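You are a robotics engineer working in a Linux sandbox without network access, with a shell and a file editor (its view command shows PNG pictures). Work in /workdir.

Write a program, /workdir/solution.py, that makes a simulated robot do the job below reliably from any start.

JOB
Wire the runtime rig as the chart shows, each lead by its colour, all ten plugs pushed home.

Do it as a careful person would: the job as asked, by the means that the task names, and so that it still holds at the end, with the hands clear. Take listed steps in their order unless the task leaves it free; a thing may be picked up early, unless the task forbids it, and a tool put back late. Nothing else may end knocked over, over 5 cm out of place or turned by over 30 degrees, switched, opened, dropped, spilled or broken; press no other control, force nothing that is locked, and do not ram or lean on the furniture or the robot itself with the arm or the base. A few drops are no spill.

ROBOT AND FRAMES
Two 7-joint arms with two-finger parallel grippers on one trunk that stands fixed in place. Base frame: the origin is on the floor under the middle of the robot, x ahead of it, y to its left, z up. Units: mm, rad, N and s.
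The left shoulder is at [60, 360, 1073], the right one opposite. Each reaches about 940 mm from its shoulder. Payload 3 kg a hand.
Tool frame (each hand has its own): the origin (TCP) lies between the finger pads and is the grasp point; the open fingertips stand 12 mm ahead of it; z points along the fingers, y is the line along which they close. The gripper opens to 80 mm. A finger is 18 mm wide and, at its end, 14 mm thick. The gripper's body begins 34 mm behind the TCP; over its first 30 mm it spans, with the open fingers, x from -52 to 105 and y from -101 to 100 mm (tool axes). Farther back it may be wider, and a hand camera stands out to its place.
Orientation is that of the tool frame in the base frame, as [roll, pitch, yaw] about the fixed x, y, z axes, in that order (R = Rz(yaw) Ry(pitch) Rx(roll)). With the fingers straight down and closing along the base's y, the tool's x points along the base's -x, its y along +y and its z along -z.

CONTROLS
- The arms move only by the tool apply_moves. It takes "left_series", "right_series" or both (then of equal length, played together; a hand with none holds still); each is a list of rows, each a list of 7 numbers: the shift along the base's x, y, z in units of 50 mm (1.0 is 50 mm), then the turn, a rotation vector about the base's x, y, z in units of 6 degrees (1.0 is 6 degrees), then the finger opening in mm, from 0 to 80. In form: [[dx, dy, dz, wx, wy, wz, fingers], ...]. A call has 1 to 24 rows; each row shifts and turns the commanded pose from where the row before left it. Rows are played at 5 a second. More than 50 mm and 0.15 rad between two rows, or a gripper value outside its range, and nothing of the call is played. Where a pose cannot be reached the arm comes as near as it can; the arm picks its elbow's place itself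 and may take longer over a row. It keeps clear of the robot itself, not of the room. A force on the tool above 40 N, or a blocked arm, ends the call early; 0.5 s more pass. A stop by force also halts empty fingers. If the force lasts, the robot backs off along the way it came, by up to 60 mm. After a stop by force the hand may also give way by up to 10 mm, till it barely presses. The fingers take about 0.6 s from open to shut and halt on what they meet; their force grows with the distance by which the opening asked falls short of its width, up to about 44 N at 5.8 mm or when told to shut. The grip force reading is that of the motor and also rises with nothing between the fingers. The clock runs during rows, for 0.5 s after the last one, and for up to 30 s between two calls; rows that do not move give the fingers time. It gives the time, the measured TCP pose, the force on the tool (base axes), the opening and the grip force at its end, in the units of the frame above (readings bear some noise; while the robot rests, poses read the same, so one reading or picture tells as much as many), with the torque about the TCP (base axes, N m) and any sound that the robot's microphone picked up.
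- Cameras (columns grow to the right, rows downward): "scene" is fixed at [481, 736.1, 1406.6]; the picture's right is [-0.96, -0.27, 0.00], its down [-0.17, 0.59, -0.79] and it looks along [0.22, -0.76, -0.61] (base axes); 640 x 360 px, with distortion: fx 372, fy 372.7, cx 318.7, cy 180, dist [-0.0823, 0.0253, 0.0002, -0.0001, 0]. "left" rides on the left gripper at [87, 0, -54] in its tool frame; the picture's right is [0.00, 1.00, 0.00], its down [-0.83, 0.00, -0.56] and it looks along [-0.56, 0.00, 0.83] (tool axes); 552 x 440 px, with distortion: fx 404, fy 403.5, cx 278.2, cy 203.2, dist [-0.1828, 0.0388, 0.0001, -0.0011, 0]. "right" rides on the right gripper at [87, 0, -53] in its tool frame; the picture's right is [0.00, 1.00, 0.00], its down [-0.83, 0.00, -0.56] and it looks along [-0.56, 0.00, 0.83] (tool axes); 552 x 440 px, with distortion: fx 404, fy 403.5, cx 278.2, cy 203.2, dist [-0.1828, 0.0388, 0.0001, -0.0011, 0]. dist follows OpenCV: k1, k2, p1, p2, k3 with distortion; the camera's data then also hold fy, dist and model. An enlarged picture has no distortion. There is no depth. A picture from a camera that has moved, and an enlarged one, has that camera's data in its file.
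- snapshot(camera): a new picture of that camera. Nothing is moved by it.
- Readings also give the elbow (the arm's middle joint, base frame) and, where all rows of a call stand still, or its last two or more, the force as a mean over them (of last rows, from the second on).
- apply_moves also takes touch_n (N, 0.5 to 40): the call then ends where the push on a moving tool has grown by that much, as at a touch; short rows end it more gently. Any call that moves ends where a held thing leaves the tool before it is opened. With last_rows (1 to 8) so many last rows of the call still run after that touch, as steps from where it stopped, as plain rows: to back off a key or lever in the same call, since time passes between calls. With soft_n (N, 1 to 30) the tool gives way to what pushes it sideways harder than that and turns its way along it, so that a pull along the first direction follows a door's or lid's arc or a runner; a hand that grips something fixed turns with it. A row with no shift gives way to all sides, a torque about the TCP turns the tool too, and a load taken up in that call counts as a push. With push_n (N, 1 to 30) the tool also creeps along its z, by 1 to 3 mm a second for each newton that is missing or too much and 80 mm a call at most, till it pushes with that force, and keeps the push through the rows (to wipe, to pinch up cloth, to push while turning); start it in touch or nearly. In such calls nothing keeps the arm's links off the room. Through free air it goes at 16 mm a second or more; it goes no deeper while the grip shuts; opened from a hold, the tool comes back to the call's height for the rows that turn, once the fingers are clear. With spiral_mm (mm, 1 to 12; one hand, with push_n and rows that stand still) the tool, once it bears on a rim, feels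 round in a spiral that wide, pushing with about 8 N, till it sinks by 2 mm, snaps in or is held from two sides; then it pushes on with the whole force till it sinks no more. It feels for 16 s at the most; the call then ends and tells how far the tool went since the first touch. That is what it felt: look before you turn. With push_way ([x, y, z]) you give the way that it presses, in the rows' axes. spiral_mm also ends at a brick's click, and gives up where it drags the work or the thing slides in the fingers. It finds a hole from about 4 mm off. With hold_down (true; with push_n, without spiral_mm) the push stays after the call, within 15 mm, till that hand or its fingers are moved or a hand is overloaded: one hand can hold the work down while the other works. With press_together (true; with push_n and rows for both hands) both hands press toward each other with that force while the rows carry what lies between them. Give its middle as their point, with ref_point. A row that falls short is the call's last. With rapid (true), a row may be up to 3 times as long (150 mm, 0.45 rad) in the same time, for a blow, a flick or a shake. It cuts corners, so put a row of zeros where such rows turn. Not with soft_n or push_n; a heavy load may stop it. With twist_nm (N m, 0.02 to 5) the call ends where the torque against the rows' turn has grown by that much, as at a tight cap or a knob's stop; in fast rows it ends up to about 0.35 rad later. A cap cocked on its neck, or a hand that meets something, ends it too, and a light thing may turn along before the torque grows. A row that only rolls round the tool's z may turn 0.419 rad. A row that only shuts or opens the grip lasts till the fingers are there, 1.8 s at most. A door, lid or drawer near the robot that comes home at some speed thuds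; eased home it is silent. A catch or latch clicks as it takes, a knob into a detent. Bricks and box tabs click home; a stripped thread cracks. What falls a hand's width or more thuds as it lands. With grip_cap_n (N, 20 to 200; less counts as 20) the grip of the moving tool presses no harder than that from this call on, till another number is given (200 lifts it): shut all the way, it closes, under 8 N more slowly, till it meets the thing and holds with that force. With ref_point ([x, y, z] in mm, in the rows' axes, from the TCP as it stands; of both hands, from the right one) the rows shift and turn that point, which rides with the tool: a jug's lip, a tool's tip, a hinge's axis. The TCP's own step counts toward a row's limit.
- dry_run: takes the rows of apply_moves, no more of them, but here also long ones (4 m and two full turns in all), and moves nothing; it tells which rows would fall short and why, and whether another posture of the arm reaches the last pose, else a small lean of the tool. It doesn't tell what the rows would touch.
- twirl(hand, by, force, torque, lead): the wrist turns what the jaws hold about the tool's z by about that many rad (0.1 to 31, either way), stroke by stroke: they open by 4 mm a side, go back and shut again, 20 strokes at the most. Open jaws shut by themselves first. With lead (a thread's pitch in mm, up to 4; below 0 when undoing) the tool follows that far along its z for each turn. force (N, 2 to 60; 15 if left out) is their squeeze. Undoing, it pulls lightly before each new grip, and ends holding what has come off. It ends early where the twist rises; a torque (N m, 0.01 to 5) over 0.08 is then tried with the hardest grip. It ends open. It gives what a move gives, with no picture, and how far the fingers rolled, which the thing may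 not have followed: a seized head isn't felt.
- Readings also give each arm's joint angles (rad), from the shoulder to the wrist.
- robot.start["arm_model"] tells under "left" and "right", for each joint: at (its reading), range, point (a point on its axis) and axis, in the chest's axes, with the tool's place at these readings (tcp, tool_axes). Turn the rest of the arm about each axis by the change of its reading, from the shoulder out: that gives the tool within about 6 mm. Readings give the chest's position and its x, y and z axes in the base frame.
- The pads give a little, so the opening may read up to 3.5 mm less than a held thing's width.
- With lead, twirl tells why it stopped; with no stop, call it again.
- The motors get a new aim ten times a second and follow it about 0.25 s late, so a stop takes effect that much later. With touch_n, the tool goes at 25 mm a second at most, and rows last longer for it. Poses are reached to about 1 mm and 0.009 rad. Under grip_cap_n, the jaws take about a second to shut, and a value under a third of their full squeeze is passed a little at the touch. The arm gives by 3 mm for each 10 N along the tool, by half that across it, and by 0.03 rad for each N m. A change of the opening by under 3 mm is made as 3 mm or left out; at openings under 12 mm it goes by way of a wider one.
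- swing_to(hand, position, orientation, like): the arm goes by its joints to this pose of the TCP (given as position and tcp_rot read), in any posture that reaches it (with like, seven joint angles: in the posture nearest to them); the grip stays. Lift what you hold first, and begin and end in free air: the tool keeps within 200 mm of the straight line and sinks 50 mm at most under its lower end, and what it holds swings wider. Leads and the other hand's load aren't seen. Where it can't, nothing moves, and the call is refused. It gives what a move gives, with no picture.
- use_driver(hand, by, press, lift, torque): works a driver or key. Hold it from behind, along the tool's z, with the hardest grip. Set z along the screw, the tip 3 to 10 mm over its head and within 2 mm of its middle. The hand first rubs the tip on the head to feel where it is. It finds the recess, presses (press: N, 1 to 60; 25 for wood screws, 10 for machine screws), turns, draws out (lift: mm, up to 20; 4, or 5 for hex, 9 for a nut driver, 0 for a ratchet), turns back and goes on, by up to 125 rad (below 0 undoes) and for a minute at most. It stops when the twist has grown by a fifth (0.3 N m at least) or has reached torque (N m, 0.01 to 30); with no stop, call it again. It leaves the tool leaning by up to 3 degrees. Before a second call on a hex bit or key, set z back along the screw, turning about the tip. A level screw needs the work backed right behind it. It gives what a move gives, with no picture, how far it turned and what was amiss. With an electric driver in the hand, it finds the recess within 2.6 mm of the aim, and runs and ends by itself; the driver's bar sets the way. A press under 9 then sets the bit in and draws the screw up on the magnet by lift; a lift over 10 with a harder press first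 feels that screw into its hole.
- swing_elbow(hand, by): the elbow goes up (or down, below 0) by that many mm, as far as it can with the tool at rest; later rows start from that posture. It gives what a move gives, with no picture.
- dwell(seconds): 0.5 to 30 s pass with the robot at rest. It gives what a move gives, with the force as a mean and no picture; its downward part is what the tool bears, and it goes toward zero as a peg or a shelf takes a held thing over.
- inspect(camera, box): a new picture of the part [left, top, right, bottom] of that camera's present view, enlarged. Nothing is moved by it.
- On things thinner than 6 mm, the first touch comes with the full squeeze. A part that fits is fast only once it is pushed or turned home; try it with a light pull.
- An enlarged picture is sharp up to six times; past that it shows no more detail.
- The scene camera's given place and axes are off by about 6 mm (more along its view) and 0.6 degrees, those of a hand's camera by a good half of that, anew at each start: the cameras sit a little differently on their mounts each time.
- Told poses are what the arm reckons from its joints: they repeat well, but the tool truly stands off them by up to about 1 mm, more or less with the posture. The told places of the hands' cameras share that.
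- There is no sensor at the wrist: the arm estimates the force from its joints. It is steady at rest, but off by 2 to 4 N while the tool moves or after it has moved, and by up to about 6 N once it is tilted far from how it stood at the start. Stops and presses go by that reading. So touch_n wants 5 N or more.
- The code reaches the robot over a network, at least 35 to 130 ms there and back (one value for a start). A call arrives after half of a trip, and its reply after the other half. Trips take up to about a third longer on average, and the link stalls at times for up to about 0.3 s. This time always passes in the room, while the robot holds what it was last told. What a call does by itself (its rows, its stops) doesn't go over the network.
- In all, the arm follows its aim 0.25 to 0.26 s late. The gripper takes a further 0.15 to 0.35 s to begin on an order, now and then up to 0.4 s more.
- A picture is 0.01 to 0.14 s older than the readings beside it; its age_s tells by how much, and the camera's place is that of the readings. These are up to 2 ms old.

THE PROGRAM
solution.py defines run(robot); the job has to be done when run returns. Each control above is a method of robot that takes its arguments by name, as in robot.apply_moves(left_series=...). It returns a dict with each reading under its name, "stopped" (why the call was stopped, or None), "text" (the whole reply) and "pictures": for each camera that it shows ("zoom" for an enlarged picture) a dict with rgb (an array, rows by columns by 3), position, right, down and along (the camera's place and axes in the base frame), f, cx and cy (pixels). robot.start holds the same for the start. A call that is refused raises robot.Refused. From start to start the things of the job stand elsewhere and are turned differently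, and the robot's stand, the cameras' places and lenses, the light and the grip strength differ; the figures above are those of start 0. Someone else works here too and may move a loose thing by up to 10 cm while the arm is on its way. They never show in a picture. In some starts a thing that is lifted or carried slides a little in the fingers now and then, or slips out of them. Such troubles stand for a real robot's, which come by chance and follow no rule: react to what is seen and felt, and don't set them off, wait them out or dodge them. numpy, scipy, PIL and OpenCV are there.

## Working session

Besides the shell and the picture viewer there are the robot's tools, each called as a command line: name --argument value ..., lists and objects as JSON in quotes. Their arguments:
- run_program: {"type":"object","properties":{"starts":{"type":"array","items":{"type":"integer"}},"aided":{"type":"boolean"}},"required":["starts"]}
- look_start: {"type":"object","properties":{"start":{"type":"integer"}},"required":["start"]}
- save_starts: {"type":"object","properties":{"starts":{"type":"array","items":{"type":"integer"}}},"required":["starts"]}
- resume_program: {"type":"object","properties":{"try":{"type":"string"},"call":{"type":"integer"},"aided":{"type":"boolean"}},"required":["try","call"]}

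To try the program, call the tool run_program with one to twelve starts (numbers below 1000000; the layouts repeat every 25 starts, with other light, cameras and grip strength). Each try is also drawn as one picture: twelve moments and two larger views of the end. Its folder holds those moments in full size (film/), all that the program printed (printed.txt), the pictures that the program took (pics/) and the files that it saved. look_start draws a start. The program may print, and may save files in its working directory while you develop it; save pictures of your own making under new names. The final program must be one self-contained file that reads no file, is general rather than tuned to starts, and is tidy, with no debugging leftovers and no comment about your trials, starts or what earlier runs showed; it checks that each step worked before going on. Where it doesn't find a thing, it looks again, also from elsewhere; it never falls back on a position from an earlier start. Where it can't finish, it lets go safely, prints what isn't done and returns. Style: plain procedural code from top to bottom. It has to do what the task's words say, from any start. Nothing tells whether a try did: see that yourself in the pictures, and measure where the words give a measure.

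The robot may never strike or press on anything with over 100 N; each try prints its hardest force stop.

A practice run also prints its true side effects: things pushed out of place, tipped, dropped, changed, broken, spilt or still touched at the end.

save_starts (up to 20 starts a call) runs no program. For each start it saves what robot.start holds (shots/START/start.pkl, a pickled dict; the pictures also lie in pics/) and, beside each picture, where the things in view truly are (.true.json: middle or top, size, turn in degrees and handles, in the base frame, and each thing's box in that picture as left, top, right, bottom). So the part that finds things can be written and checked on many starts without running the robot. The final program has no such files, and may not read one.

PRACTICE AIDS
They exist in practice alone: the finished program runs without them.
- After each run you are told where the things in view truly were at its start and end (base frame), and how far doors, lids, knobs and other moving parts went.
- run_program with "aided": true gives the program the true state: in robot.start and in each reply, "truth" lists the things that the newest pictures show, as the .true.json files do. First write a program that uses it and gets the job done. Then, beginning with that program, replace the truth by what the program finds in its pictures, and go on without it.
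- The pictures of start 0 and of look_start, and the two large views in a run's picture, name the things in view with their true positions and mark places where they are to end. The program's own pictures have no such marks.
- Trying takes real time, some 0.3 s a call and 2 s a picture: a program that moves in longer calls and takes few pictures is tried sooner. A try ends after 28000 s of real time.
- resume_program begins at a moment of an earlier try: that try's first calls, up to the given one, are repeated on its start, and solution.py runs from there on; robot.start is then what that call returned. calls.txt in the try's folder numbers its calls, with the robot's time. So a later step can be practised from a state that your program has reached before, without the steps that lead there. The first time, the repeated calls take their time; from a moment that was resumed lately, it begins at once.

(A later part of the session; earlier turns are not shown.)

```bash
cd /workdir; cat src/f_grip.py
```

```text
# ---------------------------------------------------------------- taking a plug
# A grip has a hand, the plug's pose, the fingers' tilt, how far behind the plug's shoulder the TCP lies
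# (back), the hand's turn against the plug (skew), the opening on the way down and a cost.
# A grip on the cable reckons with the pose that the plug would have if the cable ran straight.

def grip_height(tilt):
    """The TCP's height at which the fingertips just clear the bench."""
    return TABLE_Z + 1.2 + 12 * np.cos(tilt) + 9 * np.sin(tilt)


def half_turn(grip):
    """Pi for a grip with the hand the other way round, so that the pin points at its back; else 0."""
    return np.pi * (abs(grip["skew"]) > 2)


def grasp_pose(pose, grip):
    middle = np.r_[pose[:2], grip_height(grip["tilt"]) + grip.get("rise", 0)]
    return middle + heading(pose[2]) * (BODY / 2 - grip["back"]), grip_axes(pose[2] + grip["skew"], grip["tilt"])


def expected_shoulder(colour, grip):
    """Where the held plug's shoulder should lie from the TCP: ahead, to the left, up."""
    return np.array([grip["back"], 0, TABLE_Z + PLUGS[colour][0] + 0.2 - grip.get("height", grip_height(grip["tilt"]))])


def home_pose(point, yaw, grip, shoulder):
    """The tool's pose that puts the held plug's shoulder on a socket."""
    frame = turn(UP, yaw) @ turn([1, 0, 0], grip["roll"])
    return point - frame @ shoulder, grip_axes(yaw, grip["tilt"], grip["roll"])


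def hand_gap(cell, pos, rot, opening, rises=(0,)):
    points = pos + hand_points(opening) @ rot.T
    return clearance(cell, np.vstack([points + UP * rise for rise in rises]))


def covered_area(plug, points, colours=WIRING):
    """How many of these points, a square millimetre each, show leads of these colours.

    The plug itself does not count, nor its shadow as black, nor the shine on its pin as white.
    """
    bench = plug["bench"]
    along, across, _ = np.moveaxis((points - np.r_[plug["pose"][:2], 0]) @ turn(UP, plug["pose"][2]), -1, 0)
    _, pin_radius, pin = PLUGS[plug["colour"]]
    in_pin = np.minimum(pin_radius - abs(across), pin / 2 - abs(along - (BODY + pin) / 2))
    inside = np.maximum(plug_outline(plug["colour"], along, across), in_pin)
    own = dict(black=inside > -3, white=in_pin > -2)
    own[plug["colour"]] = inside + 0.35 * np.maximum(-along - BODY / 2 - 6, 0) > (-3 if plug["colour"] in own else -1.5)
    area = np.zeros(along.shape)
    for colour in colours:
        area += map_values(bench, bench["crisp " + colour], points) * np.logical_not(own.get(colour))
    return area


def clutter(plug, grip):
    """The area of other things where the fingertips come down and, counting more, between them."""
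    reach, half = 5 if grip["tilt"] > 0.2 else 10, grip["opening"] / 2
    along, across = np.arange(-reach, reach + 1.0), np.arange(-half - 15, half + 15.5)
    place = np.r_[grasp_pose(plug["pose"], grip)[0][:2], plug["pose"][2] + grip["skew"]]
    area = covered_area(plug, plug_grid(place, along + 2 * (grip["tilt"] > 0.2), across))
    return float(area.sum(axis=1) @ np.where(abs(across) < half, 1.6, 1.0))


def overhang(cell, plug, grip, across):
    """The area of plugged leads under the fingers' whole length, for each of these places across them.

    Lines thinner than a cable do not count: they are the edges of shadows.
    """
    place = np.r_[grasp_pose(plug["pose"], grip)[0][:2], plug["pose"][2] + grip["skew"]]
    along = np.arange(-10 - 25 * np.tan(grip["tilt"]), 10)
    area = covered_area(plug, plug_grid(place, along, across), set(cell["plugged"].values()))
    return cv2.morphologyEx(area, cv2.MORPH_OPEN, disc(3)).sum(axis=1)


def overhung(cell, plug, grip):
    """Whether a plugged lead may hang where the open fingers would catch it."""
    return overhang(cell, plug, grip, np.arange(-grip["opening"] / 2 - 8, grip["opening"] / 2 + 8)).sum() > 20


def repeat_cost(cell, grip):
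    """A cost for each time that a grip at this place, or one of this kind nearby, has been tried before."""
    place, count = grasp_pose(grip["pose"], grip)[0][:2], 0
    for miss in cell["misses"]:
        if (miss["back"] > BODY + BOOT) == (grip["back"] > BODY + BOOT) and ("rise" in miss) == ("rise" in grip):
            gap = np.linalg.norm(miss["place"] - place)
            alike = miss["tilt"] == grip["tilt"] and half_turn(miss) == half_turn(grip)
            count += int(gap < 12) + int(gap < 45 and alike)
    return 4.5 * count


def leans_back(cell, yaw, tilt):
    """Whether a hand turned and tilted like this has its wrist on the robot's side of the instruments."""
    return tilt == 0 or abs(wrap(yaw - rig_yaw(cell))) < 1.6


def grasp_options(cell, plug, tilt, back, skews):
    """The ways to take a plug with this tilt and at this place along it, with their costs."""
    options = []
    for skew in np.radians(skews):
        if not leans_back(cell, plug["pose"][2] + skew, tilt):
            continue
        slant = abs(np.arctan(np.tan(skew)))
        width = 2 * PLUGS[plug["colour"]][0]
        least = (width + 18 * np.sin(slant)) / np.cos(slant) + 6.5
        for more in (0, 6, 15):
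            grip = dict(pose=plug["pose"], tilt=tilt, back=back, skew=skew, opening=least + more,
                        thickness=(width - 3 if back < BODY else 0.5, width + 0.5))
            pos, rot = grasp_pose(plug["pose"], grip)
            gap = hand_gap(cell, pos, rot, grip["opening"], (0, 20))
            if gap > 4:
                cost = 8 * slant + 0.05 * abs(more - 6) + 0.4 * max(0, 12 - gap) + 0.08 * clutter(plug, grip)
                cost += OVERHANG_COST * overhung(cell, plug, grip) + repeat_cost(cell, grip)
                options.append(dict(grip, cost=cost))
    return options


def with_hands(options, hands, y):
    """The options for each of these hands, the cheapest first; the far hand costs more."""
    far = {"left": max(0, -y) / 40, "right": max(0, y) / 40}
    return sorted((dict(option, hand=hand, cost=option["cost"] + far[hand]) for option in options for hand in hands),
                  key=lambda option: option["cost"])


def can_grasp(cell, hand, pos, rot, *onward):
    """Whether the arm can come down to a pose from above, and go on from there by these shifts."""
    return reachable(cell, hand, rot, pos + UP * HOVER, pos, *[pos + shift for shift in onward])


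def best_roll(cell, colour, socket, tilt, back):
    """The hand's roll about the plug that keeps it off its neighbours at a socket: (cost, roll)."""
    point, yaw = socket_place(cell, socket), cell["boxes"][socket[0]][2]
    fits = []
    for roll in np.radians((0, 7, -7, 14, -14)):
        grip = dict(tilt=tilt, back=back, roll=roll)
        gap = hand_gap(cell, *home_pose(point, yaw, grip, expected_shoulder(colour, grip)), 20)
        fits.append((6 * abs(roll) + max(0, 5 - gap) + 99 * (gap < 1.5), roll))
    return min(fits)


def plan_grip(cell, plug, socket, hands=HANDS):
    """The best grip that both takes the plug from the bench and fits at the socket, or None."""
    point, yaw = socket_place(cell, socket), cell["boxes"][socket[0]][2]
    options = []
    for tilt, back in [(t, b) for t in np.radians((44, 38, 32)) for b in (23, 26, 20)]:
        cost, roll = best_roll(cell, plug["colour"], socket, tilt, back)
        cost += 8 * (TILT - tilt) + 0.15 * abs(back - 23)
        if cost < 50:
            options += [dict(grip, roll=roll, cost=grip["cost"] + cost)
                        for grip in grasp_options(cell, plug, tilt, back, (0, 10, -10, 20, -20, 32, -32))]
    refused = set()
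    for grip in with_hands(options, hands, (point[1] + plug["pose"][1]) / 2):
        hand, key = grip["hand"], (grip["hand"], grip["tilt"], grip["skew"])
        if key not in refused and key[:2] not in refused:
            home, rot = home_pose(point, yaw, grip, expected_shoulder(plug["colour"], grip))
            before = home - heading(yaw) * (PLUGS[plug["colour"]][2] + STAND_OFF)
            if not reachable(cell, hand, rot, np.r_[before[:2], CARRY_Z], before, home):
                refused.add(key[:2])
            elif can_grasp(cell, hand, *grasp_pose(plug["pose"], grip)):
                return grip
            refused.add(key)
    return None


def in_lane(cell, pose, sockets):
    """Whether a plug lies where the plug and the cable in one of these sockets hang over it."""
    for socket in sockets:
        grasp = np.r_[pose[:2], SOCKET_Z] - heading(pose[2]) * 8
        depth, aside, _ = (socket_place(cell, socket) - grasp) @ turn(UP, cell["boxes"][socket[0]][2])
        if depth < LANE[0] and abs(aside) < LANE[1]:
            return True
    return False


def depth_of(cell, place):
    """How far a place lies in front of the nearest instrument."""
    pose = min(cell["boxes"].values(), key=lambda box: abs(box[1] - place[1]))
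    return (pose[:2] - place[:2]) @ heading(pose[2])[:2]


def crossed(cell, plug, pose):
    """Whether another lead that is plugged in runs over a plug at this pose, or close by it."""
    others = set(cell["plugged"].values()) - {plug["colour"]}
    return covered_area(plug, plug_grid(pose, np.arange(-40.0, 8), np.arange(-19.0, 20)), others).sum() > 20


def rest_cost(cell, plug, pose):
    """How ill a place suits a plug that is to be taken from there again."""
    foreign = [socket for colour, pair in WIRING.items() for socket in pair
               if colour != plug["colour"] or socket in cell["plugged"]]
    grid = plug_grid(pose, np.arange(-25.0, 30), np.arange(-28.0, 29))
    area = covered_area(plug, grid).sum() + 0.2 * map_values(plug["bench"], plug["bench"]["doubt"], grid).sum()
    lanes = sum(in_lane(cell, pose + (0, off, 0), foreign) for off in (-6, 0, 6))
    return 0.01 * area + 8 * crossed(cell, plug, pose) + 2 * lanes


def cable_allows(cell, colour, pos, spare=0.0):
    """Whether a lead reaches from its plugged end, if any, to pos with some length to spare."""
    anchors = [socket_place(cell, socket) - heading(rig_yaw(cell)) * (BODY + BOOT)
               for socket in WIRING[colour] if socket in cell["plugged"]]
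    return all(np.linalg.norm(pos - anchor) + spare < CABLE_REACH for anchor in anchors)


def free_spots(cell, plug, socket):
    """Places on the way to its socket to lay a plug down, the freest first: (cost, x, y)."""
    yaw, point = rig_yaw(cell), socket_place(cell, socket)
    spots = []
    for depth, aside in [(d, a) for d in (70, 90, 110, 135) for a in range(-200, 201, 8)]:
        place = point + turn(UP, yaw) @ (-depth, aside, 0)
        way = np.linalg.norm(place[:2] - plug["pose"][:2])
        if way > 12 and cable_allows(cell, plug["colour"], place, 20) \
                and cell["boxes"]["logger"][1] - 110 < place[1] < cell["boxes"]["supply"][1] + 95:
            cost = rest_cost(cell, plug, np.r_[place[:2], yaw]) + 0.008 * abs(aside) + 0.025 * way + (depth > LANE[0])
            spots.append((cost, *place[:2]))
    return sorted(spots)


def plan_shift(cell, plug, spots, hands=HANDS):
    """A grip that only takes a plug to a free spot and turns it toward the instruments, or None."""
    skews = [skew + flip for skew in (0, 20, -20, 40, -40) for flip in (0, 180)]
    under = crossed(cell, plug, plug["pose"])
    options = [dict(grip, cost=grip["cost"] + 0.08 * abs(back - 15) + 0.5 * half_turn(grip) + 6 * under)
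               for back in (15, 4, 26, 36) for tilt in np.radians((44, 22, 0))
               for grip in grasp_options(cell, plug, tilt, back, skews)]
    aims = sorted((cost + 5 * abs(off), x, y, rig_yaw(cell) + off) for cost, x, y in spots
                  for off in np.radians((0, 30, -30, 60, -60, 90, -90)))[:400]
    best, tested = None, set()
    for grip in with_hands(options, hands, plug["pose"][1]):
        hand, key = grip["hand"], (grip["hand"], grip["tilt"], grip["skew"])
        if key in tested or not aims or (best is not None and grip["cost"] + aims[0][0] > best["cost"]):
            continue
        tested.add(key)
        if not can_grasp(cell, hand, *grasp_pose(plug["pose"], grip)):
            continue
        for cost, *aim in [aim for aim in aims if leans_back(cell, aim[3] + half_turn(grip), grip["tilt"])][:20]:
            if best is not None and grip["cost"] + cost >= best["cost"]:
                break
            pos, rot = grasp_pose(np.array(aim), dict(grip, skew=half_turn(grip)))
            if hand_gap(cell, pos, rot, OPENING, (0, 20)) > 6 and can_grasp(cell, hand, pos, rot):
                best = dict(grip, cost=grip["cost"] + cost, aim=(pos, rot), spots=spots)
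    return best


def tug_options(cell, plug):
    """Grips on the cable behind a plug, each with a pull that draws the plug along the cable's course."""
    course, options = plug["course"], []
    others = set(cell["plugged"].values()) - {plug["colour"]}
    for count in range(4, len(course) + 1, 3):
        place, back = course[count - 1], BODY + BOOT + 5 * count
        straight = dict(plug, pose=place + heading(place[2]) * (back - BODY / 2))
        grips = [grip for tilt in np.radians((44, 22, 0))
                 for grip in grasp_options(cell, straight, tilt, back, (0, 20, -20, 40, -40, 180, 160, 200))]
        grips = sorted(grips, key=lambda grip: grip["cost"] + 3 * grip["tilt"])[:12]
        for yaw, length in [(place[2] + bend, length) for bend in (0, 0.5, -0.5) for length in (40, 60, 80, 105)]:
            path = course[:count] + [np.r_[place[:2], yaw] - heading(yaw) * step for step in range(5, length, 5)]
            end, pull = path[(length - 30) // 5], -heading(yaw) * length
            depth, askew = depth_of(cell, end), abs(wrap(end[2] - rig_yaw(cell)))
            track = plug_grid(np.r_[place[:2], yaw], np.arange(-length - 15.0, 0), np.arange(-16.0, 17))
            cost = 2 + 0.02 * (back + length) + 0.15 * max(0, 80 - depth, depth - 200) + 4 * max(0, askew - 0.5) \
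                + rest_cost(cell, plug, end) + 0.02 * covered_area(plug, track, others).sum()
            if cable_allows(cell, plug["colour"], np.r_[place[:2], TABLE_Z] + pull, 5 * count):
                options += [dict(grip, pull=pull, cost=grip["cost"] + 3 * grip["tilt"] + cost) for grip in grips]
    return options


def rake_options(cell, plug):
    """Places behind a plug that lies crosswise near an instrument, from which shut fingers can rake it out."""
    places = ((36, 0, 12), (26, 0, 15), (15, 0, 15), (50, 0, 10), (26, 6, 7), (15, 6, 7), (22, 8, 2))
    options = []
    for yaw, tilt in [(rig_yaw(cell) + turned, tilt) for turned in (0, 0.3, -0.3) for tilt in np.radians((44, 33, 22))]:
        crosswise = abs(np.sin(plug["pose"][2] - yaw))
        if crosswise < 0.6 or depth_of(cell, plug["pose"]) > 110:
            continue
        for back, rise, ahead in places:
            place = plug["pose"] + heading(plug["pose"][2]) * (BODY / 2 - back)
            pose = np.r_[(place + heading(yaw) * (ahead + 14 * np.sqrt(1 - crosswise ** 2)) / crosswise)[:2], yaw]
            grip = dict(pose=pose, tilt=tilt, back=BODY / 2, skew=0.0, rise=rise, opening=0.0, thickness=(-1, 1))
            pos, rot = grasp_pose(pose, grip)
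            if hand_gap(cell, pos, rot, 0, (0, 20, 40)) > 2.5:
                area = covered_area(plug, plug_grid(pose, np.arange(-8.0, 13), np.arange(-16.0, 17))).sum()
                cost = 7 + 0.08 * (area + abs(back - 30)) + 0.3 * rise + 3 * (abs(yaw - rig_yaw(cell)) + TILT - tilt)
                cost += OVERHANG_COST * overhung(cell, plug, grip) + repeat_cost(cell, grip)
                options.append(dict(grip, pull=-heading(yaw) * 65, cost=cost))
    return options


def plan_drag(cell, plug):
    """A grip that tugs or rakes a plug along the bench to a better place, or None."""
    refused = set()
    for grip in with_hands(tug_options(cell, plug) + rake_options(cell, plug), HANDS, plug["pose"][1]):
        key = (grip["hand"], grip["tilt"], round(grip["pose"][2] + grip["skew"], 1))
        pos, rot = grasp_pose(grip["pose"], grip)
        if key not in refused and hand_gap(cell, pos + grip["pull"], rot, 20, (0, 20)) > 4:
            if can_grasp(cell, grip["hand"], pos, rot, grip["pull"], grip["pull"] + UP * HOVER):
                return grip
            refused.add(key)
    return None


def holds(cell, grip):
    """Whether the fingers stand as far apart as the part of the plug that they were to take is thick."""
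    least, most = grip["thickness"]
    return least < cell["now"][grip["hand"] + "_gripper_width"] < most


def let_go(cell, hand):
    """Open the fingers and draw them back and up."""
    opening = float(np.clip(cell["now"][hand + "_gripper_width"] + 9, 20, 80))
    set_fingers(cell, hand, opening)
    pos, rot = cell["aim"][hand]
    if pos[2] < CARRY_Z - 12:
        glide(cell, hand, pos + UP * 35 - rot[:, 2] * 25, rot, opening)


def look_closely(cell, plug, grip):
    """Bring the hand over a plug and find the plug again from there; None if it is not there."""
    hand = grip["hand"]
    pos, rot = grasp_pose(plug["pose"], dict(grip, back=4 if half_turn(grip) else max(grip["back"], 23)))
    if not make_room(cell, hand):
        return None
    wide = [opening for opening in (76, 56, 40) if hand_gap(cell, pos + UP * HOVER, rot, opening) > 6]
    set_fingers(cell, hand, max(wide + [grip["opening"]]))
    if not travel(cell, hand, pos + UP * HOVER, rot):
        return None
    view = look(cell, hand)
    found = find_plugs(bench_map(cell, view), plug["colour"])
    keep("close", view=view, colour=plug["colour"], cell=cell)  #D
    log("close", show(found), "true", true_plugs(plug["colour"]))  #D
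    for other in found:
        offset = other["pose"] - plug["pose"]
        if np.linalg.norm(offset[:2]) < 10 and abs(wrap(offset[2])) < 0.3:
            return other
    return None


def side_step(cell, plug, grip):
    """The shift from a plug at which shut fingers come down clear of cables, or None."""
    pos, rot = grasp_pose(plug["pose"], grip)
    left, across = heading(plug["pose"][2] + grip["skew"] + np.pi / 2), np.arange(-75.0, 76)
    areas = overhang(cell, plug, grip, across)
    steps = [(areas[abs(across - 1.15 * step) < 19].sum() + 0.3 * abs(step), step) for step in range(-44, 45, 4)
             if hand_gap(cell, pos + left * step + UP * 13, rot, 0, (0, 20, 40)) > 3]
    log("SWEEP", sorted(steps)[:3])  #D
    return left * min(steps)[1] if steps else None


def close_on(cell, plug, grip):
    """Lower the fingers round a plug, sweeping off any cable above it, and shut them; tells whether they got down."""
    hand, opening = grip["hand"], grip["opening"]
    pos, rot = grasp_pose(plug["pose"], grip)
    here, axes = tool_pose(cell, hand)
    if np.linalg.norm(pos + UP * HOVER - here) > 25 or Rotation.from_matrix(rot @ axes.T).magnitude() > 0.1 \
            or not can_follow(cell, hand, joints(cell, hand), rot, here, pos + UP * HOVER, pos):
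        set_fingers(cell, hand, opening)
        if not make_room(cell, hand) or not travel(cell, hand, pos + UP * HOVER, rot):
            return False
    aside = side_step(cell, plug, grip) if overhung(cell, plug, grip) else None
    if aside is None:
        glide(cell, hand, pos + UP * (HOVER - 5), rot, opening, rest=3)
        near = glide(cell, hand, pos + UP * 16, rot, opening, stride=12)
    else:
        glide(cell, hand, pos + aside + UP * (HOVER - 5), rot, 2, rest=4)
        near = glide(cell, hand, pos + aside + UP * 13, rot, 2, stride=5, touch_n=14) \
            and glide(cell, hand, pos + UP * 13, rot, 2, stride=5, touch_n=14)
        set_fingers(cell, hand, opening)
        keep("swept", view=look(cell, hand))  #D
        near = near and not overhung(cell, dict(plug, bench=bench_map(cell, look(cell, hand))), grip)
    if not near:
        log("not near", tool_pose(cell, hand)[0] - pos, cell["now"][hand + "_force"], cell["now"]["stopped"])  #D
        return False
    glide(cell, hand, pos, rot, opening, stride=5, touch_n=14)
    log("down", tool_pose(cell, hand)[0] - pos, cell["now"][hand + "_force"], bool(cell["now"]["stopped"]))  #D
    if tool_pose(cell, hand)[0][2] > pos[2] + 4.5:
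        return False
    glide(cell, hand, pos, rot, opening)
    set_fingers(cell, hand, 0)
    grip["height"] = tool_pose(cell, hand)[0][2]
    log("shut", cell["now"][hand + "_gripper_width"], cell["now"][hand + "_force"], round(grip["height"] - pos[2], 1))  #D
    return True


def lift(cell, hand, height):
    pos, rot = cell["aim"][hand]
    return glide(cell, hand, np.r_[pos[:2], height], rot, 0, stride=15)


def held_axes(rot, grip):
    """A held plug's axes: along its pin, to its left and up."""
    return rot @ grip_axes(0, grip["tilt"]).T @ turn(UP, half_turn(grip))


def snagged(view, colour, grip):
    """Whether another lead's cable lies across the held plug's body, or across a pin that points ahead."""
    pos, rot = view["tool"]
    frame, step = held_axes(rot, grip), 0.5
    shoulder = pos + frame @ (expected_shoulder(colour, grip) + UP * 2)
    along, across = np.arange(4 - BODY, PLUGS[colour][2], step), np.arange(-4.5, 4.6, step)
    patch, seen = sample(view, plane_grid(shoulder, frame[:, 0], frame[:, 1], along, across))
    beyond = np.cos(half_turn(grip)) * np.arange(22.0, 43) - grip["back"]
    around = sample(view, plane_grid(shoulder, frame[:, 0], frame[:, 1], beyond, np.arange(-22.0, 23)))[0]
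    tint = np.log((patch + 2) / (np.median(around, axis=(0, 1)) + 2))
    hue = cv2.GaussianBlur(tint - tint.mean(-1, keepdims=True), (0, 0), 1.0)
    gaps = {name: np.linalg.norm(hue - np.subtract(TINTS[name], np.mean(TINTS[name])).round(1), axis=-1)
            for name in WIRING}
    foreign = seen & (along < -4) & (np.min(list(gaps.values()), axis=0) < gaps[colour] - 0.2)
    area = step ** 2 * cleaned(foreign, 4)[abs(across) < 2.6].sum()
    shares, spans = tint_shares(tint), []
    for other in set(WIRING) - {colour}:
        mask = cleaned(seen & (along > -6) & (shares[other] > 0.5), 3)
        spans += list(cv2.connectedComponentsWithStats(mask)[2][1:, cv2.CC_STAT_HEIGHT])
    log("foreign", area, spans)  #D
    return area > 8 or (not half_turn(grip) and step * max(spans, default=0) > 7.9)


def covered_length(plug, grip):
    """How far a gripped plug has to be drawn back to come out from under the cables that cross it."""
    place = np.r_[grasp_pose(plug["pose"], grip)[0][:2], plug["pose"][2] + grip["skew"] - half_turn(grip)]
    along = np.arange(8.0, grip["back"] + PLUGS[plug["colour"]][2] + 6)
    areas = covered_area(plug, plug_grid(place, along, np.arange(-9.0, 10))).sum(axis=0)
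    return float(np.sum(np.cumsum(areas) > 10))


def draw_back(cell, grip, length):
    """Slide the held plug backward along the bench."""
    hand = grip["hand"]
    pos, rot = cell["aim"][hand]
    goal = pos - held_axes(rot, grip)[:, 0] * (length + 6) + UP
    if length > 0 and hand_gap(cell, goal, rot, 20) > 3 and can_follow(cell, hand, joints(cell, hand), rot, pos, goal):
        log("DRAW", length)  #D
        glide(cell, hand, goal, rot, 0, stride=5, touch_n=10)


def take(cell, plug, grip, height):
    """Grip a plug and raise it; where that fails or snags a cable, leave it lying."""
    hand = grip["hand"]
    if not close_on(cell, plug, grip) or not holds(cell, grip):
        let_go(cell, hand)
        return False
    draw_back(cell, grip, covered_length(plug, grip))
    lifted = lift(cell, hand, height) and holds(cell, grip)
    keep("lifted", view=look(cell, hand), colour=plug["colour"], grip=grip)  #D
    if lifted and not snagged(look(cell, hand), plug["colour"], grip):
        return True
    lay_down(cell, grip, 20 * lifted)
    return False


def held_points(grip):
    """Points along a held plug, in the tool frame."""
    return np.array([(grip["back"] + ahead, 0, -14) for ahead in range(-18, 15, 8)]) @ held_axes(np.eye(3), grip).T


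def lay_down(cell, grip, retreat=0):
    """Lower the held plug to the bench, draw it back by retreat and let it go."""
    hand = grip["hand"]
    pos, rot = cell["aim"][hand]
    low = np.r_[pos[:2], grip_height(grip["tilt"]) + 1.5]
    if cell["now"][hand + "_gripper_width"] > 0.5:
        if pos[2] > low[2] + 20:
            glide(cell, hand, low + UP * 16, rot, 0, stride=12)
        glide(cell, hand, low, rot, 0, stride=5, touch_n=8)
        draw_back(cell, grip, retreat)
    let_go(cell, hand)
```

```bash
cd /workdir; cat src/g_insert.py src/h_main.py
```

```text
# ---------------------------------------------------------------- plugging in

def edge(profile, places, low, high):
    """Where between low and high a line of colours changes most."""
    smooth = cv2.GaussianBlur(profile[None], (0, 0), 1.0)[0]
    change = np.linalg.norm(np.gradient(smooth, axis=0), axis=1) * ((places > low) & (places < high))
    return np.interp(peak(change[None])[1], np.arange(len(places)), places)


def measure_shoulder(cell, view, colour, grip):
    """Where the held plug's shoulder lies from the TCP: ahead, to the left, up."""
    radius, pin_radius, _ = PLUGS[colour]
    pos, rot = view["tool"]
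    frame = rot @ grip_axes(0, grip["tilt"]).T
    base = pos + frame[:, 2] * expected_shoulder(colour, grip)[2]
    zoom = look(cell, grip["hand"], (view, corners(base, frame, (8, 42), (-16, 16), (0,))))
    along, across = np.arange(10, 38, 0.05), np.arange(-10, 10, 0.05)
    patch = sample(zoom, plane_grid(base, frame[:, 1], frame[:, 0], across, along))[0]
    strips = (abs(across) > pin_radius + 0.9) & (abs(across) < radius - 0.9)
    ahead = edge(patch[:, strips].mean(axis=1), along, 12, 36)
    profile = patch[(along > max(ahead - 6, 16.5)) & (along < max(ahead - 0.8, 17))].mean(axis=0)
    right, left = edge(profile, across, -radius - 2, -radius + 1.5), edge(profile, across, radius - 1.5, radius + 2)
    apparent = base + frame[:, 0] * ahead + frame[:, 1] * (left + right) / 2
    log("shoulder", (apparent - pos) @ frame, "true", [np.r_[(np.r_[p[:3]] + heading(np.radians(p[3])) * (21 - PLUGS[colour][2] / 2) - pos) @ frame, p[3] - np.degrees(np.arctan2(frame[1, 0], frame[0, 0])), p[4] - 90] for p in true_plugs(colour, True) if np.linalg.norm(p[:3] - pos) < 35])  #D
    keep("hand", view=zoom, colour=colour, grip=grip)  #D
    return (apparent - pos) @ frame


def push_home(cell, hand, mouth, way, slack, entered):
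    """Push in short steps until the plug snaps in or stops; gives whether it snapped, and the depth past the mouth.

    A plug jams when it is pushed askew. So the hand gives way to side loads, keeps to the line through the mouth once
    the pin has entered, and wiggles where it stalls. A light push may go far, as an instrument slides up to the riser;
    a hard one goes by slack at most, as the plug may be sliding in the fingers.
    """
    idle = np.array(cell["now"][hand + "_force"])
    steer, wiggle, force, depth, stalls = np.zeros(3), np.zeros(3), 0.0, (tool_pose(cell, hand)[0] - mouth) @ way, 0
    for _ in range(70):
        pos, rot = cell["aim"][hand]
        glide(cell, hand, pos + way * np.interp(force, (17, 22, 30, 36), (2, 1, 0.7, -0.7)) + steer, rot, 0)
        at, load = tool_pose(cell, hand)[0] - mouth, cell["now"][hand + "_force"] - idle
        gain, depth, force = at @ way - depth, at @ way, -load @ way
        aside, drift, entered = load + force * way, at - depth * way - wiggle, entered or depth > 2.5
        steer = 0.15 * (aside - aside.clip(-4, 4)) - 0.5 * (drift - drift.clip(-1, 1)) * entered
        slack -= gain * (force > HARD_PUSH)
        if entered and force > HARD_PUSH and gain < 0.6:
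            stalls += 1
            last, wiggle = wiggle, turn(way, 1.1 * (stalls - 1)) @ UP * min(1.5 + 0.2 * stalls, 3.5)
            steer += wiggle - last
        log(f"   push {depth:.1f} F {force:.1f}", load, at, "snap" in cell["now"]["text"], bool(cell["now"]["stopped"]), stalls)  #D
        on_rim = not entered and depth < 0.8 and force > (8.5 if gain < 0.3 else 17)
        if "snap" in cell["now"]["text"]:
            return True, depth
        if cell["now"]["stopped"] or on_rim or slack < 0 or stalls > 24 or depth > BOX_SLIDE:
            break
    return False, depth


def rear_end(cell, view, socket):
    """The middle of the rear end of a plug's body at its socket, or None if the picture shows no plug there."""
    colour, yaw, step = cell["plugged"][socket], cell["boxes"][socket[0]][2], 0.25
    point, frame = socket_place(cell, socket), turn(UP, yaw)
    along, across = np.arange(-60, -2, step), np.arange(-15, 15, step)
    patch = sample(view, plane_grid(point, frame[:, 0], frame[:, 1], along, across))[0]
    inside = plug_outline(colour, *np.meshgrid(np.arange(-26, -5, step), np.arange(-9, 9, step)))
    template = np.exp(np.clip(inside + 0.5, 0, 1)[..., None] * TINTS[colour]).astype(np.float32)
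    row, column, score = peak(likeness(patch, template))
    aside, rough = row * step - 6, along[int(column)] + 11
    flanks = abs(abs(across - aside) - PLUGS[colour][0] + 1.1) < 0.6
    ahead = edge(patch[flanks].mean(axis=0), along, rough - 4, rough + 9)
    log("seated", socket, round(score, 2), round(-BODY - ahead, 1), round(aside, 1))  #D
    return point + frame @ (ahead, aside, 0) if score > SEATED_LIKENESS else None


def press_home(cell, socket):
    """Take a plug that sticks in its socket by the boot, set it straight and push its body home from behind."""
    yaw, point = cell["boxes"][socket[0]][2], socket_place(cell, socket)
    hand, way, rot = nearer_hand(point[1]), heading(yaw), grip_axes(yaw)
    log("PRESS", socket)  #D
    set_fingers(cell, hand, 50)
    if not make_room(cell, hand) or not travel(cell, hand, point - way * 50 + UP * 50, rot):
        return
    view = look(cell, hand)
    keep("press", view=view, cell=cell, socket=socket)  #D
    rear = rear_end(cell, view, socket)
    if rear is None:
        return
    pos = rear - way * 18 + UP * 2.4
    on_axis = point + way * ((pos - point) @ way) + UP * 2.4
    glide(cell, hand, pos + UP * 40, rot, 20, rest=3)
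    if glide(cell, hand, pos, rot, 20, stride=5, touch_n=12):
        set_fingers(cell, hand, 0)
        log("boot", cell["now"][hand + "_gripper_width"], cell["now"][hand + "_force"])  #D
        if push_home(cell, hand, on_axis, way, 16, entered=True)[0]:
            cell["stuck"].discard(socket)
        else:
            glide(cell, hand, tool_pose(cell, hand)[0], rot, 0)
    let_go(cell, hand)


def insert(cell, colour, socket, grip):
    """Carry the held plug to its socket and push it in; gives "home", "stuck" (part way), "snagged" or None."""
    hand, pin = grip["hand"], PLUGS[colour][2]
    name, label = socket
    yaw = cell["boxes"][name][2]
    home, rot = home_pose(socket_place(cell, socket), yaw, grip, expected_shoulder(colour, grip))
    before = home - heading(yaw) * (pin + STAND_OFF)
    if not travel(cell, hand, np.r_[before[:2], CARRY_Z], rot, held_points(grip)):
        return None
    if not glide(cell, hand, before, rot, 0, stride=15) or not holds(cell, grip):
        log("LOST", cell["now"][hand + "_gripper_width"], cell["now"]["stopped"])  #D
        return None
    view = look(cell, hand)
    keep("socket", view=view, socket=socket, cell=cell, grip=grip, colour=colour)  #D
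    if snagged(view, colour, grip):
        log("SNAGGED")  #D
        return "snagged"
    shoulder = measure_shoulder(cell, view, colour, grip)
    point = follow_box(cell, view, name).get(label)
    log("socket", socket, point, cell["boxes"][name] * [1, 1, 57.3], true_box(name), "force", cell["now"][hand + "_force"])  #D
    if point is None or shoulder[0] < 17.5:
        return None
    yaw = cell["boxes"][name][2]
    way, (home, rot) = heading(yaw), home_pose(point, yaw, grip, shoulder)
    mouth = home - way * pin
    for aside, rise in PROBES:
        start = mouth + turn(UP, yaw) @ (-5, aside, rise)
        start = start + _D.get("bias", lambda: 0)()  #D
        glide(cell, hand, start, rot, 0, stride=12)
        glide(cell, hand, 2 * start - tool_pose(cell, hand)[0], rot, 0)
        snapped, depth = push_home(cell, hand, mouth, way, min(shoulder[0] - 12, 11), entered=False)
        if snapped or depth > 3:
            return "home" if snapped else "stuck"
        log("RIM", aside, rise)  #D
        glide(cell, hand, start + way * (min(depth, 0) + 1), rot, 0)
    log("NO ENTRY")  #D
    glide(cell, hand, before, rot, 0, stride=8)
    return None


def review(cell, name):
    """Look at an instrument's plugs and see to those that are not home; tells whether all of them were."""
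    view = relocate(cell, name, 100)
    if view is None:
        return False
    keep("final", view=view, cell=cell, name=name)  #D
    way = heading(cell["boxes"][name][2])
    rears = {socket: rear_end(cell, view, socket) for socket in cell["plugged"] if socket[0] == name}
    missing = [socket for socket, rear in rears.items() if rear is None]
    loose = [socket for socket, rear in rears.items()
             if rear is not None and (socket in cell["stuck"] or (socket_place(cell, socket) - rear) @ way > BODY + 3)]
    view = relocate(cell, name, 50) if missing else None
    if view is not None:
        log("MISSING", missing)  #D
        for socket in missing:
            if find_socket(view, cell["boxes"][name], *socket, 9) is not None:
                del cell["plugged"][socket]
                cell["stuck"].discard(socket)
    for socket in loose:
        press_home(cell, socket)
    return not missing and not loose


# ---------------------------------------------------------------- the job

def nearest_socket(cell, plug):
    sockets = open_sockets(cell, plug["colour"])
    return min(sockets, key=lambda socket: abs(socket_place(cell, socket)[1] - plug["pose"][1]))


def pairings(cell, colour, plugs):
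    """Which plug goes to which socket, with a cost for how much that disturbs the lead's other end if done first."""
    sockets = open_sockets(cell, colour)
    if len(plugs) == 1:
        return [(0.0, plugs[0], nearest_socket(cell, plugs[0]))]
    ahead = sum(heading(plug["pose"][2]) for plug in plugs) + 0.5 * heading(rig_yaw(cell))
    across = np.array([-ahead[1], ahead[0]]) / np.linalg.norm(ahead)
    left, right = sorted(plugs, key=lambda plug: -plug["pose"][:2] @ across)
    spreads = ((socket_place(cell, sockets[0])[:2] - right["pose"][:2]) @ across,
               (left["pose"][:2] - socket_place(cell, sockets[1])[:2]) @ across)
    costs = [max(spread - 80, 3 * (80 - spread)) for spread in spreads]
    first, second = [(left, sockets[0]), (right, sockets[1])][::1 if costs[0] < costs[1] else -1]
    return [(0.0, *first), (min(1 + abs(costs[0] - costs[1]) / 30, 12), *second)]


def note_miss(cell, grip):
    log("MISS")  #D
    cell["misses"].append(dict(grip, place=grasp_pose(grip["pose"], grip)[0][:2]))


def plan_move(cell, plug, socket):
    """The cheapest grip that brings a plug to a better place, or None."""
    shift = plan_shift(cell, plug, free_spots(cell, plug, socket))
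    drag = plan_drag(cell, plug) if shift is None or shift["cost"] > 5 else None
    return min(filter(None, (shift, drag)), key=lambda grip: grip["cost"], default=None)


def drag_plug(cell, plug, grip):
    """Tug or rake a plug along the bench."""
    hand = grip["hand"]
    log("DRAG", plug["colour"], show([plug]), show(grip))  #D
    if close_on(cell, dict(plug, pose=grip["pose"]), grip) and holds(cell, grip):
        pos, rot = cell["aim"][hand]
        glide(cell, hand, pos + grip["pull"] + UP * (0.5 + 0.2 * grip["opening"]), rot, 0, stride=5, touch_n=8)
        log("dragged", tool_pose(cell, hand)[0] - pos, bool(cell["now"]["stopped"]))  #D
        keep("dragged", view=look(cell, hand))  #D
    let_go(cell, hand)
    note_miss(cell, grip)


def shift_plug(cell, plug, grip):
    """Carry a plug to a free spot."""
    log("SHIFT", plug["colour"], show([plug]), show(grip))  #D
    hand, plug = grip["hand"], look_closely(cell, plug, grip)
    closer = plug and plan_shift(cell, plug, grip["spots"], [hand])
    log("replan", show(closer))  #D
    if not closer or not take(cell, plug, closer, closer["aim"][0][2] + HOVER):
        note_miss(cell, closer or grip)
        return
    pos, rot = closer["aim"]
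    if not travel(cell, hand, pos + UP * HOVER, rot, held_points(closer)):
        note_miss(cell, closer)
    lay_down(cell, closer)


def plug_in(cell, plug, socket, grip):
    """Take a plug and push it home."""
    hand, colour, plug = grip["hand"], plug["colour"], look_closely(cell, plug, grip)
    closer = plug and plan_grip(cell, plug, socket, [hand])
    log("replan", show(closer))  #D
    if not closer or not take(cell, plug, closer, CARRY_Z):
        note_miss(cell, closer or grip)
        return
    raised = cell["aim"][hand]
    outcome = insert(cell, colour, socket, closer)
    if outcome == "snagged":
        travel(cell, hand, *raised, held_points(closer))
    if outcome in (None, "snagged"):
        lay_down(cell, closer, 20 if outcome else 0)
        note_miss(cell, closer)
        return
    let_go(cell, hand)
    log("left", cell["now"][hand + "_force"])  #D
    cell["plugged"][socket] = colour
    if outcome == "stuck":
        cell["stuck"].add(socket)
        review(cell, socket[0])
    log("PLUGGED", colour, socket, cell["now"]["time"])  #D


def move_plug(cell, plug, grip):
    if "pull" in grip:
        drag_plug(cell, plug, grip)
    else:
        shift_plug(cell, plug, grip)


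def clear_lanes(cell, colour):
    """Move other leads' plugs away from where this lead will hang over them."""
    sockets = open_sockets(cell, colour)
    y = np.mean([socket_place(cell, socket)[1] for socket in sockets])
    for _ in range(3):
        views = panorama(cell, y, 40)
        if not views:
            return
        bench = bench_map(cell, *views)
        keep("lanes", view=views[0], more=views[1:], colour=colour, cell=cell)  #D
        others = [other for other in WIRING
                  if other != colour and open_sockets(cell, other) and bench[other].sum() > 200]
        plugs = [plug for other in others for plug in clearly_seen(find_plugs(bench, other)[:2])
                 if in_lane(cell, plug["pose"], sockets)]
        plug = min(plugs, key=lambda found: misses_at(cell, found["pose"], 16), default=None)
        grip = plug and plan_move(cell, plug, nearest_socket(cell, plug))
        if grip is None:
            return
        move_plug(cell, plug, grip)


def work_on(cell, colour):
    """Plug in one end of a lead, or first lay it out for that; tells whether either could be tried."""
    checkpoint(cell)  #D
    plugs = seek(cell, colour)
    least, choice = np.inf, None
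    for cost, plug, socket in pairings(cell, colour, plugs) if plugs else ():
        grip = plan_grip(cell, plug, socket) if cost < least else None
        log("plan", colour, socket, round(cost, 1), show([plug]), show(grip))  #D
        if grip and cost + grip["cost"] < least:
            least, choice = cost + grip["cost"], (plug, socket, grip)
        grip = plan_move(cell, plug, socket) if cost + SHIFT_COST < least else None
        if grip and cost + SHIFT_COST + grip["cost"] < least:
            least, choice = cost + SHIFT_COST + grip["cost"], (plug, None, grip)
    if choice is None:
        return False
    plug, socket, grip = choice
    cell["last_seen"][colour] = np.mean([other["pose"][1] for other in plugs if other is not plug] or [plug["pose"][1]])
    if socket is None:
        move_plug(cell, plug, grip)
    else:
        plug_in(cell, plug, socket, grip)
    return True


def run(robot):
    cell = new_cell(robot)
    cell = restore(cell)  #D
    if not cell["boxes"] and not survey(cell):
        print("Nothing is wired: the instruments were not found.")
        return
    steady_boxes(cell)
    for _ in range(4):
        for colour in ("red", "black", "yellow", "white", "green"):
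            if open_sockets(cell, colour):
                checkpoint(cell)  #D
                clear_lanes(cell, colour)
            for _ in range(10):
                if not open_sockets(cell, colour) or not work_on(cell, colour):
                    break
        checkpoint(cell)  #D
        unsure = [name for name in reversed(BOXES) if not review(cell, name)]
        if not unsure and len(cell["plugged"]) == 2 * len(WIRING):
            break
    for hand in HANDS:
        park(cell, hand)
    for colour in WIRING:
        for name, label in open_sockets(cell, colour):
            print(f"Not done: the {colour} lead is not plugged into {label} on the {name}.")
    for name in unsure:
        print(f"Not sure: a plug on the {name} did not look fully home.")
```

```bash
cd /workdir; python3 ev.py '030*241*'; grep -n "" runs/030_start241/log.txt | grep -E "seek white|SHIFT|DRAG|close|replan|plan white|PLUGGED|MISS|dragged|calibrated" | cut -c1-260 | sed -n 1,110p
```

```text
030:241 r r b b Sw y y ?X(324) ?X(342) Rw(368) * ?X(401) Sw?X(432) * ?X(466) Sw?X(497) * ?X(531) * Sw?X(565) * Tw(611) g g * ?X(752) * ?X(780) * Sw?X(809) * ?X(837) * Sw ?X(895) <w Rw(966) Sw Rw(1008) Sw~< Tw~(1068) Tw~(1086) Tw~(1103) Tw~(1120) Tw~(1137) Tw~(1154) Tw~(1171) 
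19:[17] calibrated 36 1.62 {'supply': ([777.9, 284.8, 17. ]), 'driver': ([790.8, 118.1, -0. ]), 'sphere': ([790.1, -66.8, -0.4]), 'logger': ([ 768. , -228.3,  -5.5])}
50:[68] close [[687.1, 283.9, -13.1, 94.1]] true []
51:[68] replan {'tilt': 0.77, 'back': 23.0, 'skew': 0.0, 'opening': 24.5, 'cost': 0.05, 'roll': 0.0, 'hand': 'left'}
74:[99] PLUGGED red ('driver', 'IN +') 129.8
78:[106] close [[702.3, 335.3, 49.8, 93.9]] true []
79:[106] replan {'tilt': 0.77, 'back': 23.0, 'skew': 0.0, 'opening': 24.5, 'cost': 0.42, 'roll': 0.0, 'hand': 'left'}
98:[133] PLUGGED red ('supply', 'OUT +') 168.5
104:[144] close [[675.7, 126.8, -3.0, 91.2]] true []
105:[144] replan {'tilt': 0.77, 'back': 23.0, 'skew': 0.0, 'opening': 24.5, 'cost': 0.09, 'roll': 0.0, 'hand': 'left'}
126:[173] PLUGGED black ('driver', 'IN -') 214.2
130:[180] close [[699.1, 211.5, 35.7, 81.8]] true []
131:[180] replan {'tilt': 0.77, 'back': 23.0, 'skew': -0.17, 'opening': 21.86, 'cost': 2.2, 'roll': 0.0, 'hand': 'left'}
153:[210] PLUGGED black ('supply', 'OUT -') 254.2
155:[214] SHIFT white [[744.7, -6.4, -15.6, 71.1]] {'tilt': 0.77, 'back': 15.0, 'skew': 0.0, 'opening': 23.5, 'cost': 2.8, 'hand': 'right', 'aim': [720.0, -113.0, 756.0]}
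156:[218] close [[741.7, -5.9, -15.7, 59.3]] true []
157:[218] replan {'tilt': 0.77, 'back': 15.0, 'skew': 0.0, 'opening': 23.5, 'cost': 2.8, 'hand': 'right', 'aim': [720.0, -113.0, 756.0]}
165:[243] close [[665.4, 48.4, 2.3, 93.9]] true []
166:[243] replan {'tilt': 0.77, 'back': 23.0, 'skew': 0.0, 'opening': 24.5, 'cost': 0.09, 'roll': 0.0, 'hand': 'left'}
184:[269] PLUGGED yellow ('driver', 'LED OUT') 331.2
188:[277] close [[672.1, -23.5, -21.0, 91.5]] true []
189:[277] replan {'tilt': 0.77, 'back': 23.0, 'skew': 0.0, 'opening': 18.5, 'cost': 4.77, 'roll': 0.0, 'hand': 'right'}
206:[304] PLUGGED yellow ('sphere', 'LED') 375.5
209:[315] seek white -38 [[720.4, -103.7, -63.0, 69.1], [728.9, -82.1, -34.5, 57.1]] true []
210:[320] seek white 52 [[721.2, -105.7, -62.1, 70.0], [729.4, -83.3, -34.7, 65.1]] true []
211:[320] plan white ('logger', 'CH 2') 0.0 [[721.2, -105.7, -62.1, 70.0]] None
212:[320] plan white ('sphere', 'TEMP') 5.1 [[729.4, -83.3, -34.7, 65.1]] {'tilt': 0.77, 'back': 23.0, 'skew': 0.35, 'opening': 24.76, 'cost': 7.79, 'roll': 0.0, 'hand': 'right'}
213:[324] close [[717.7, -103.0, -62.3, 75.9]] true []
214:[324] replan None
215:[324] MISS
217:[328] seek white -106 [[720.5, -102.7, -63.5, 68.3], [729.1, -81.5, -34.5, 49.2]] true []
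218:[332] seek white -16 [[720.1, -103.6, -62.6, 71.7], [728.5, -81.9, -34.5, 57.8]] true []
219:[339] seek white -196 [[720.2, -101.5, -63.4, 69.3], [728.6, -80.7, -34.6, 50.4]] true []
220:[339] plan white ('logger', 'CH 2') 0.0 [[720.1, -103.6, -62.6, 71.7]] None
221:[339] plan white ('sphere', 'TEMP') 5.2 [[728.5, -81.9, -34.5, 57.8]] {'tilt': 0.66, 'back': 20.0, 'skew': 0.56, 'opening': 30.72, 'cost': 13.73, 'roll': 0.0, 'hand': 'right'}
222:[342] close [] true []
223:[342] replan None
224:[342] MISS
226:[346] seek white -104 [[721.0, -103.3, -63.4, 67.4], [729.5, -82.0, -34.3, 44.5]] true []
227:[350] seek white -14 [[719.9, -103.8, -62.7, 71.7], [728.4, -82.1, -34.4, 53.3]] true []
228:[357] seek white -194 [[720.4, -101.6, -63.3, 69.0], [728.9, -80.6, -34.1, 45.0]] true []
229:[357] plan white ('logger', 'CH 2') 0.0 [[719.9, -103.8, -62.7, 71.7]] None
230:[357] plan white ('sphere', 'TEMP') 5.1 [[728.4, -82.1, -34.4, 53.3]] {'tilt': 0.56, 'back': 20.0, 'skew': 0.56, 'opening': 30.72, 'cost': 19.09, 'roll': 0.0, 'hand': 'right'}
231:[357] DRAG white [[719.9, -103.8, -62.7, 71.7]] {'tilt': 0.77, 'back': 15.0, 'skew': 0.0, 'rise': 0.0, 'opening': 0.0, 'pull': [-65.0, 0.0], 'cost': 9.91, 'hand': 'right'}
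234:[365] dragged [-64.9  0.4  1.5] False
235:[368] MISS
237:[372] seek white -82 [] true []
238:[377] seek white 8 [[662.2, -89.4, -82.7, 52.2]] true []
239:[386] seek white -172 [] true []
240:[391] seek white -82 [] true []
243:[398] seek white -82 [[661.7, -86.0, -80.1, 54.4]] true []
244:[398] plan white ('sphere', 'TEMP') 0.0 [[661.7, -86.0, -80.1, 54.4]] {'tilt': 0.56, 'back': 20.0, 'skew': -0.17, 'opening': 26.84, 'cost': 6.32, 'roll': 0.0, 'hand': 'right'}
245:[401] close [] true []
246:[401] replan None
247:[401] MISS
249:[405] seek white -86 [] true []
250:[410] seek white 4 [[662.2, -89.7, -82.6, 48.4]] true []
251:[420] seek white -176 [[662.0, -87.3, -82.9, 48.1]] true []
252:[425] seek white -86 [] true []
253:[429] seek white -86 [[661.2, -85.5, -81.7, 55.1]] true []
254:[429] plan white ('sphere', 'TEMP') 0.0 [[661.2, -85.5, -81.7, 55.1]] {'tilt': 0.56, 'back': 20.0, 'skew': -0.17, 'opening': 26.84, 'cost': 15.19, 'roll': 0.0, 'hand': 'right'}
255:[429] SHIFT white [[661.2, -85.5, -81.7, 55.1]] {'tilt': 0.38, 'back': 4.0, 'skew': 0.0, 'opening': 23.5, 'cost': 1.84, 'hand': 'right', 'aim': [691.0, -112.0, 756.0]}
256:[432] close [] true []
257:[432] replan None
258:[432] MISS
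260:[436] seek white -85 [] true []
261:[441] seek white 5 [[662.4, -89.7, -82.8, 45.6]] true []
262:[451] seek white -175 [[661.8, -86.3, -83.1, 45.9]] true []
263:[456] seek white -85 [] true []
266:[463] seek white -85 [[661.2, -86.2, -81.7, 52.4]] true []
267:[463] plan white ('sphere', 'TEMP') 0.0 [[661.2, -86.2, -81.7, 52.4]] {'tilt': 0.66, 'back': 20.0, 'skew': -0.17, 'opening': 26.84, 'cost': 11.85, 'roll': 0.0, 'hand': 'right'}
268:[466] close [] true []
269:[466] replan None
270:[466] MISS
272:[470] seek white -86 [] true []
273:[475] seek white 4 [[662.3, -89.6, -82.7, 40.1]] true []
274:[485] seek white -176 [[661.4, -85.6, -82.8, 41.3]] true []
275:[490] seek white -86 [] true []
276:[494] seek white -86 [[661.1, -85.6, -81.9, 47.5]] true []
277:[494] plan white ('sphere', 'TEMP') 0.0 [[661.1, -85.6, -81.9, 47.5]] {'tilt': 0.77, 'back': 23.0, 'skew': 0.56, 'opening': 30.72, 'cost': 19.73, 'roll': 0.0, 'hand': 'right'}
278:[494] SHIFT white [[661.1, -85.6, -81.9, 47.5]] {'tilt': 0.0, 'back': 4.0, 'skew': 0.0, 'opening': 23.5, 'cost': 7.88, 'hand': 'right', 'aim': [673.0, -112.0, 753.0]}
279:[497] close [] true []
280:[497] replan None
281:[497] MISS
283:[501] seek white -86 [] true []
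284:[506] seek white 4 [] true []
285:[516] seek white -176 [] true []
286:[521] seek white -86 [] true []
289:[528] seek white -86 [[661.1, -85.5, -81.6, 45.7]] true []
290:[528] plan white ('sphere', 'TEMP') 0.0 [[661.1, -85.5, -81.6, 45.7]] {'tilt': 0.56, 'back': 20.0, 'skew': -0.17, 'opening': 26.84, 'cost': 19.65, 'roll': 0.0, 'hand': 'right'}
291:[531] close [] true []
292:[531] replan None
293:[531] MISS
295:[535] seek white -86 [] true []
296:[540] seek white 4 [[662.5, -90.3, -82.6, 32.8]] true []
297:[550] seek white -176 [] true []
298:[555] seek white -86 [] true []
301:[562] seek white -86 [[661.2, -85.8, -81.6, 41.0]] true []
302:[562] plan white ('sphere', 'TEMP') 0.0 [[661.2, -85.8, -81.6, 41.0]] {'tilt': 0.77, 'back': 23.0, 'skew': 0.56, 'opening': 30.72, 'cost': 24.45, 'roll': 0.0, 'hand': 'right'}
303:[562] SHIFT white [[661.2, -85.8, -81.6, 41.0]] {'tilt': 0.77, 'back': 36.0, 'skew': 0.35, 'opening': 24.76, 'cost': 13.45, 'hand': 'right', 'aim': [659.0, -112.0, 756.0]}
304:[565] close [] true []
305:[565] replan None
306:[565] MISS
308:[569] seek white -86 [] true []
309:[574] seek white 4 [[662.5, -90.5, -82.7, 33.2]] true []
310:[584] seek white -176 [] true []
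311:[589] seek white -86 [] true []
314:[596] seek white -86 [[661.2, -85.7, -81.9, 39.7]] true []
315:[596] plan white ('sphere', 'TEMP') 0.0 [[661.2, -85.7, -81.9, 39.7]] {'tilt': 0.77, 'back': 23.0, 'skew': 0.56, 'opening': 30.72, 'cost': 28.75, 'roll': 0.0, 'hand': 'right'}
316:[596] DRAG white [[661.2, -85.7, -81.9, 39.7]] {'tilt': 0.38, 'back': 62.0, 'skew': 3.14, 'opening': 23.5, 'cost': 13.8, 'pull': [-17.0, 36.0], 'hand': 'left'}
319:[608] dragged [-17.3 35.6  5.4] False
```

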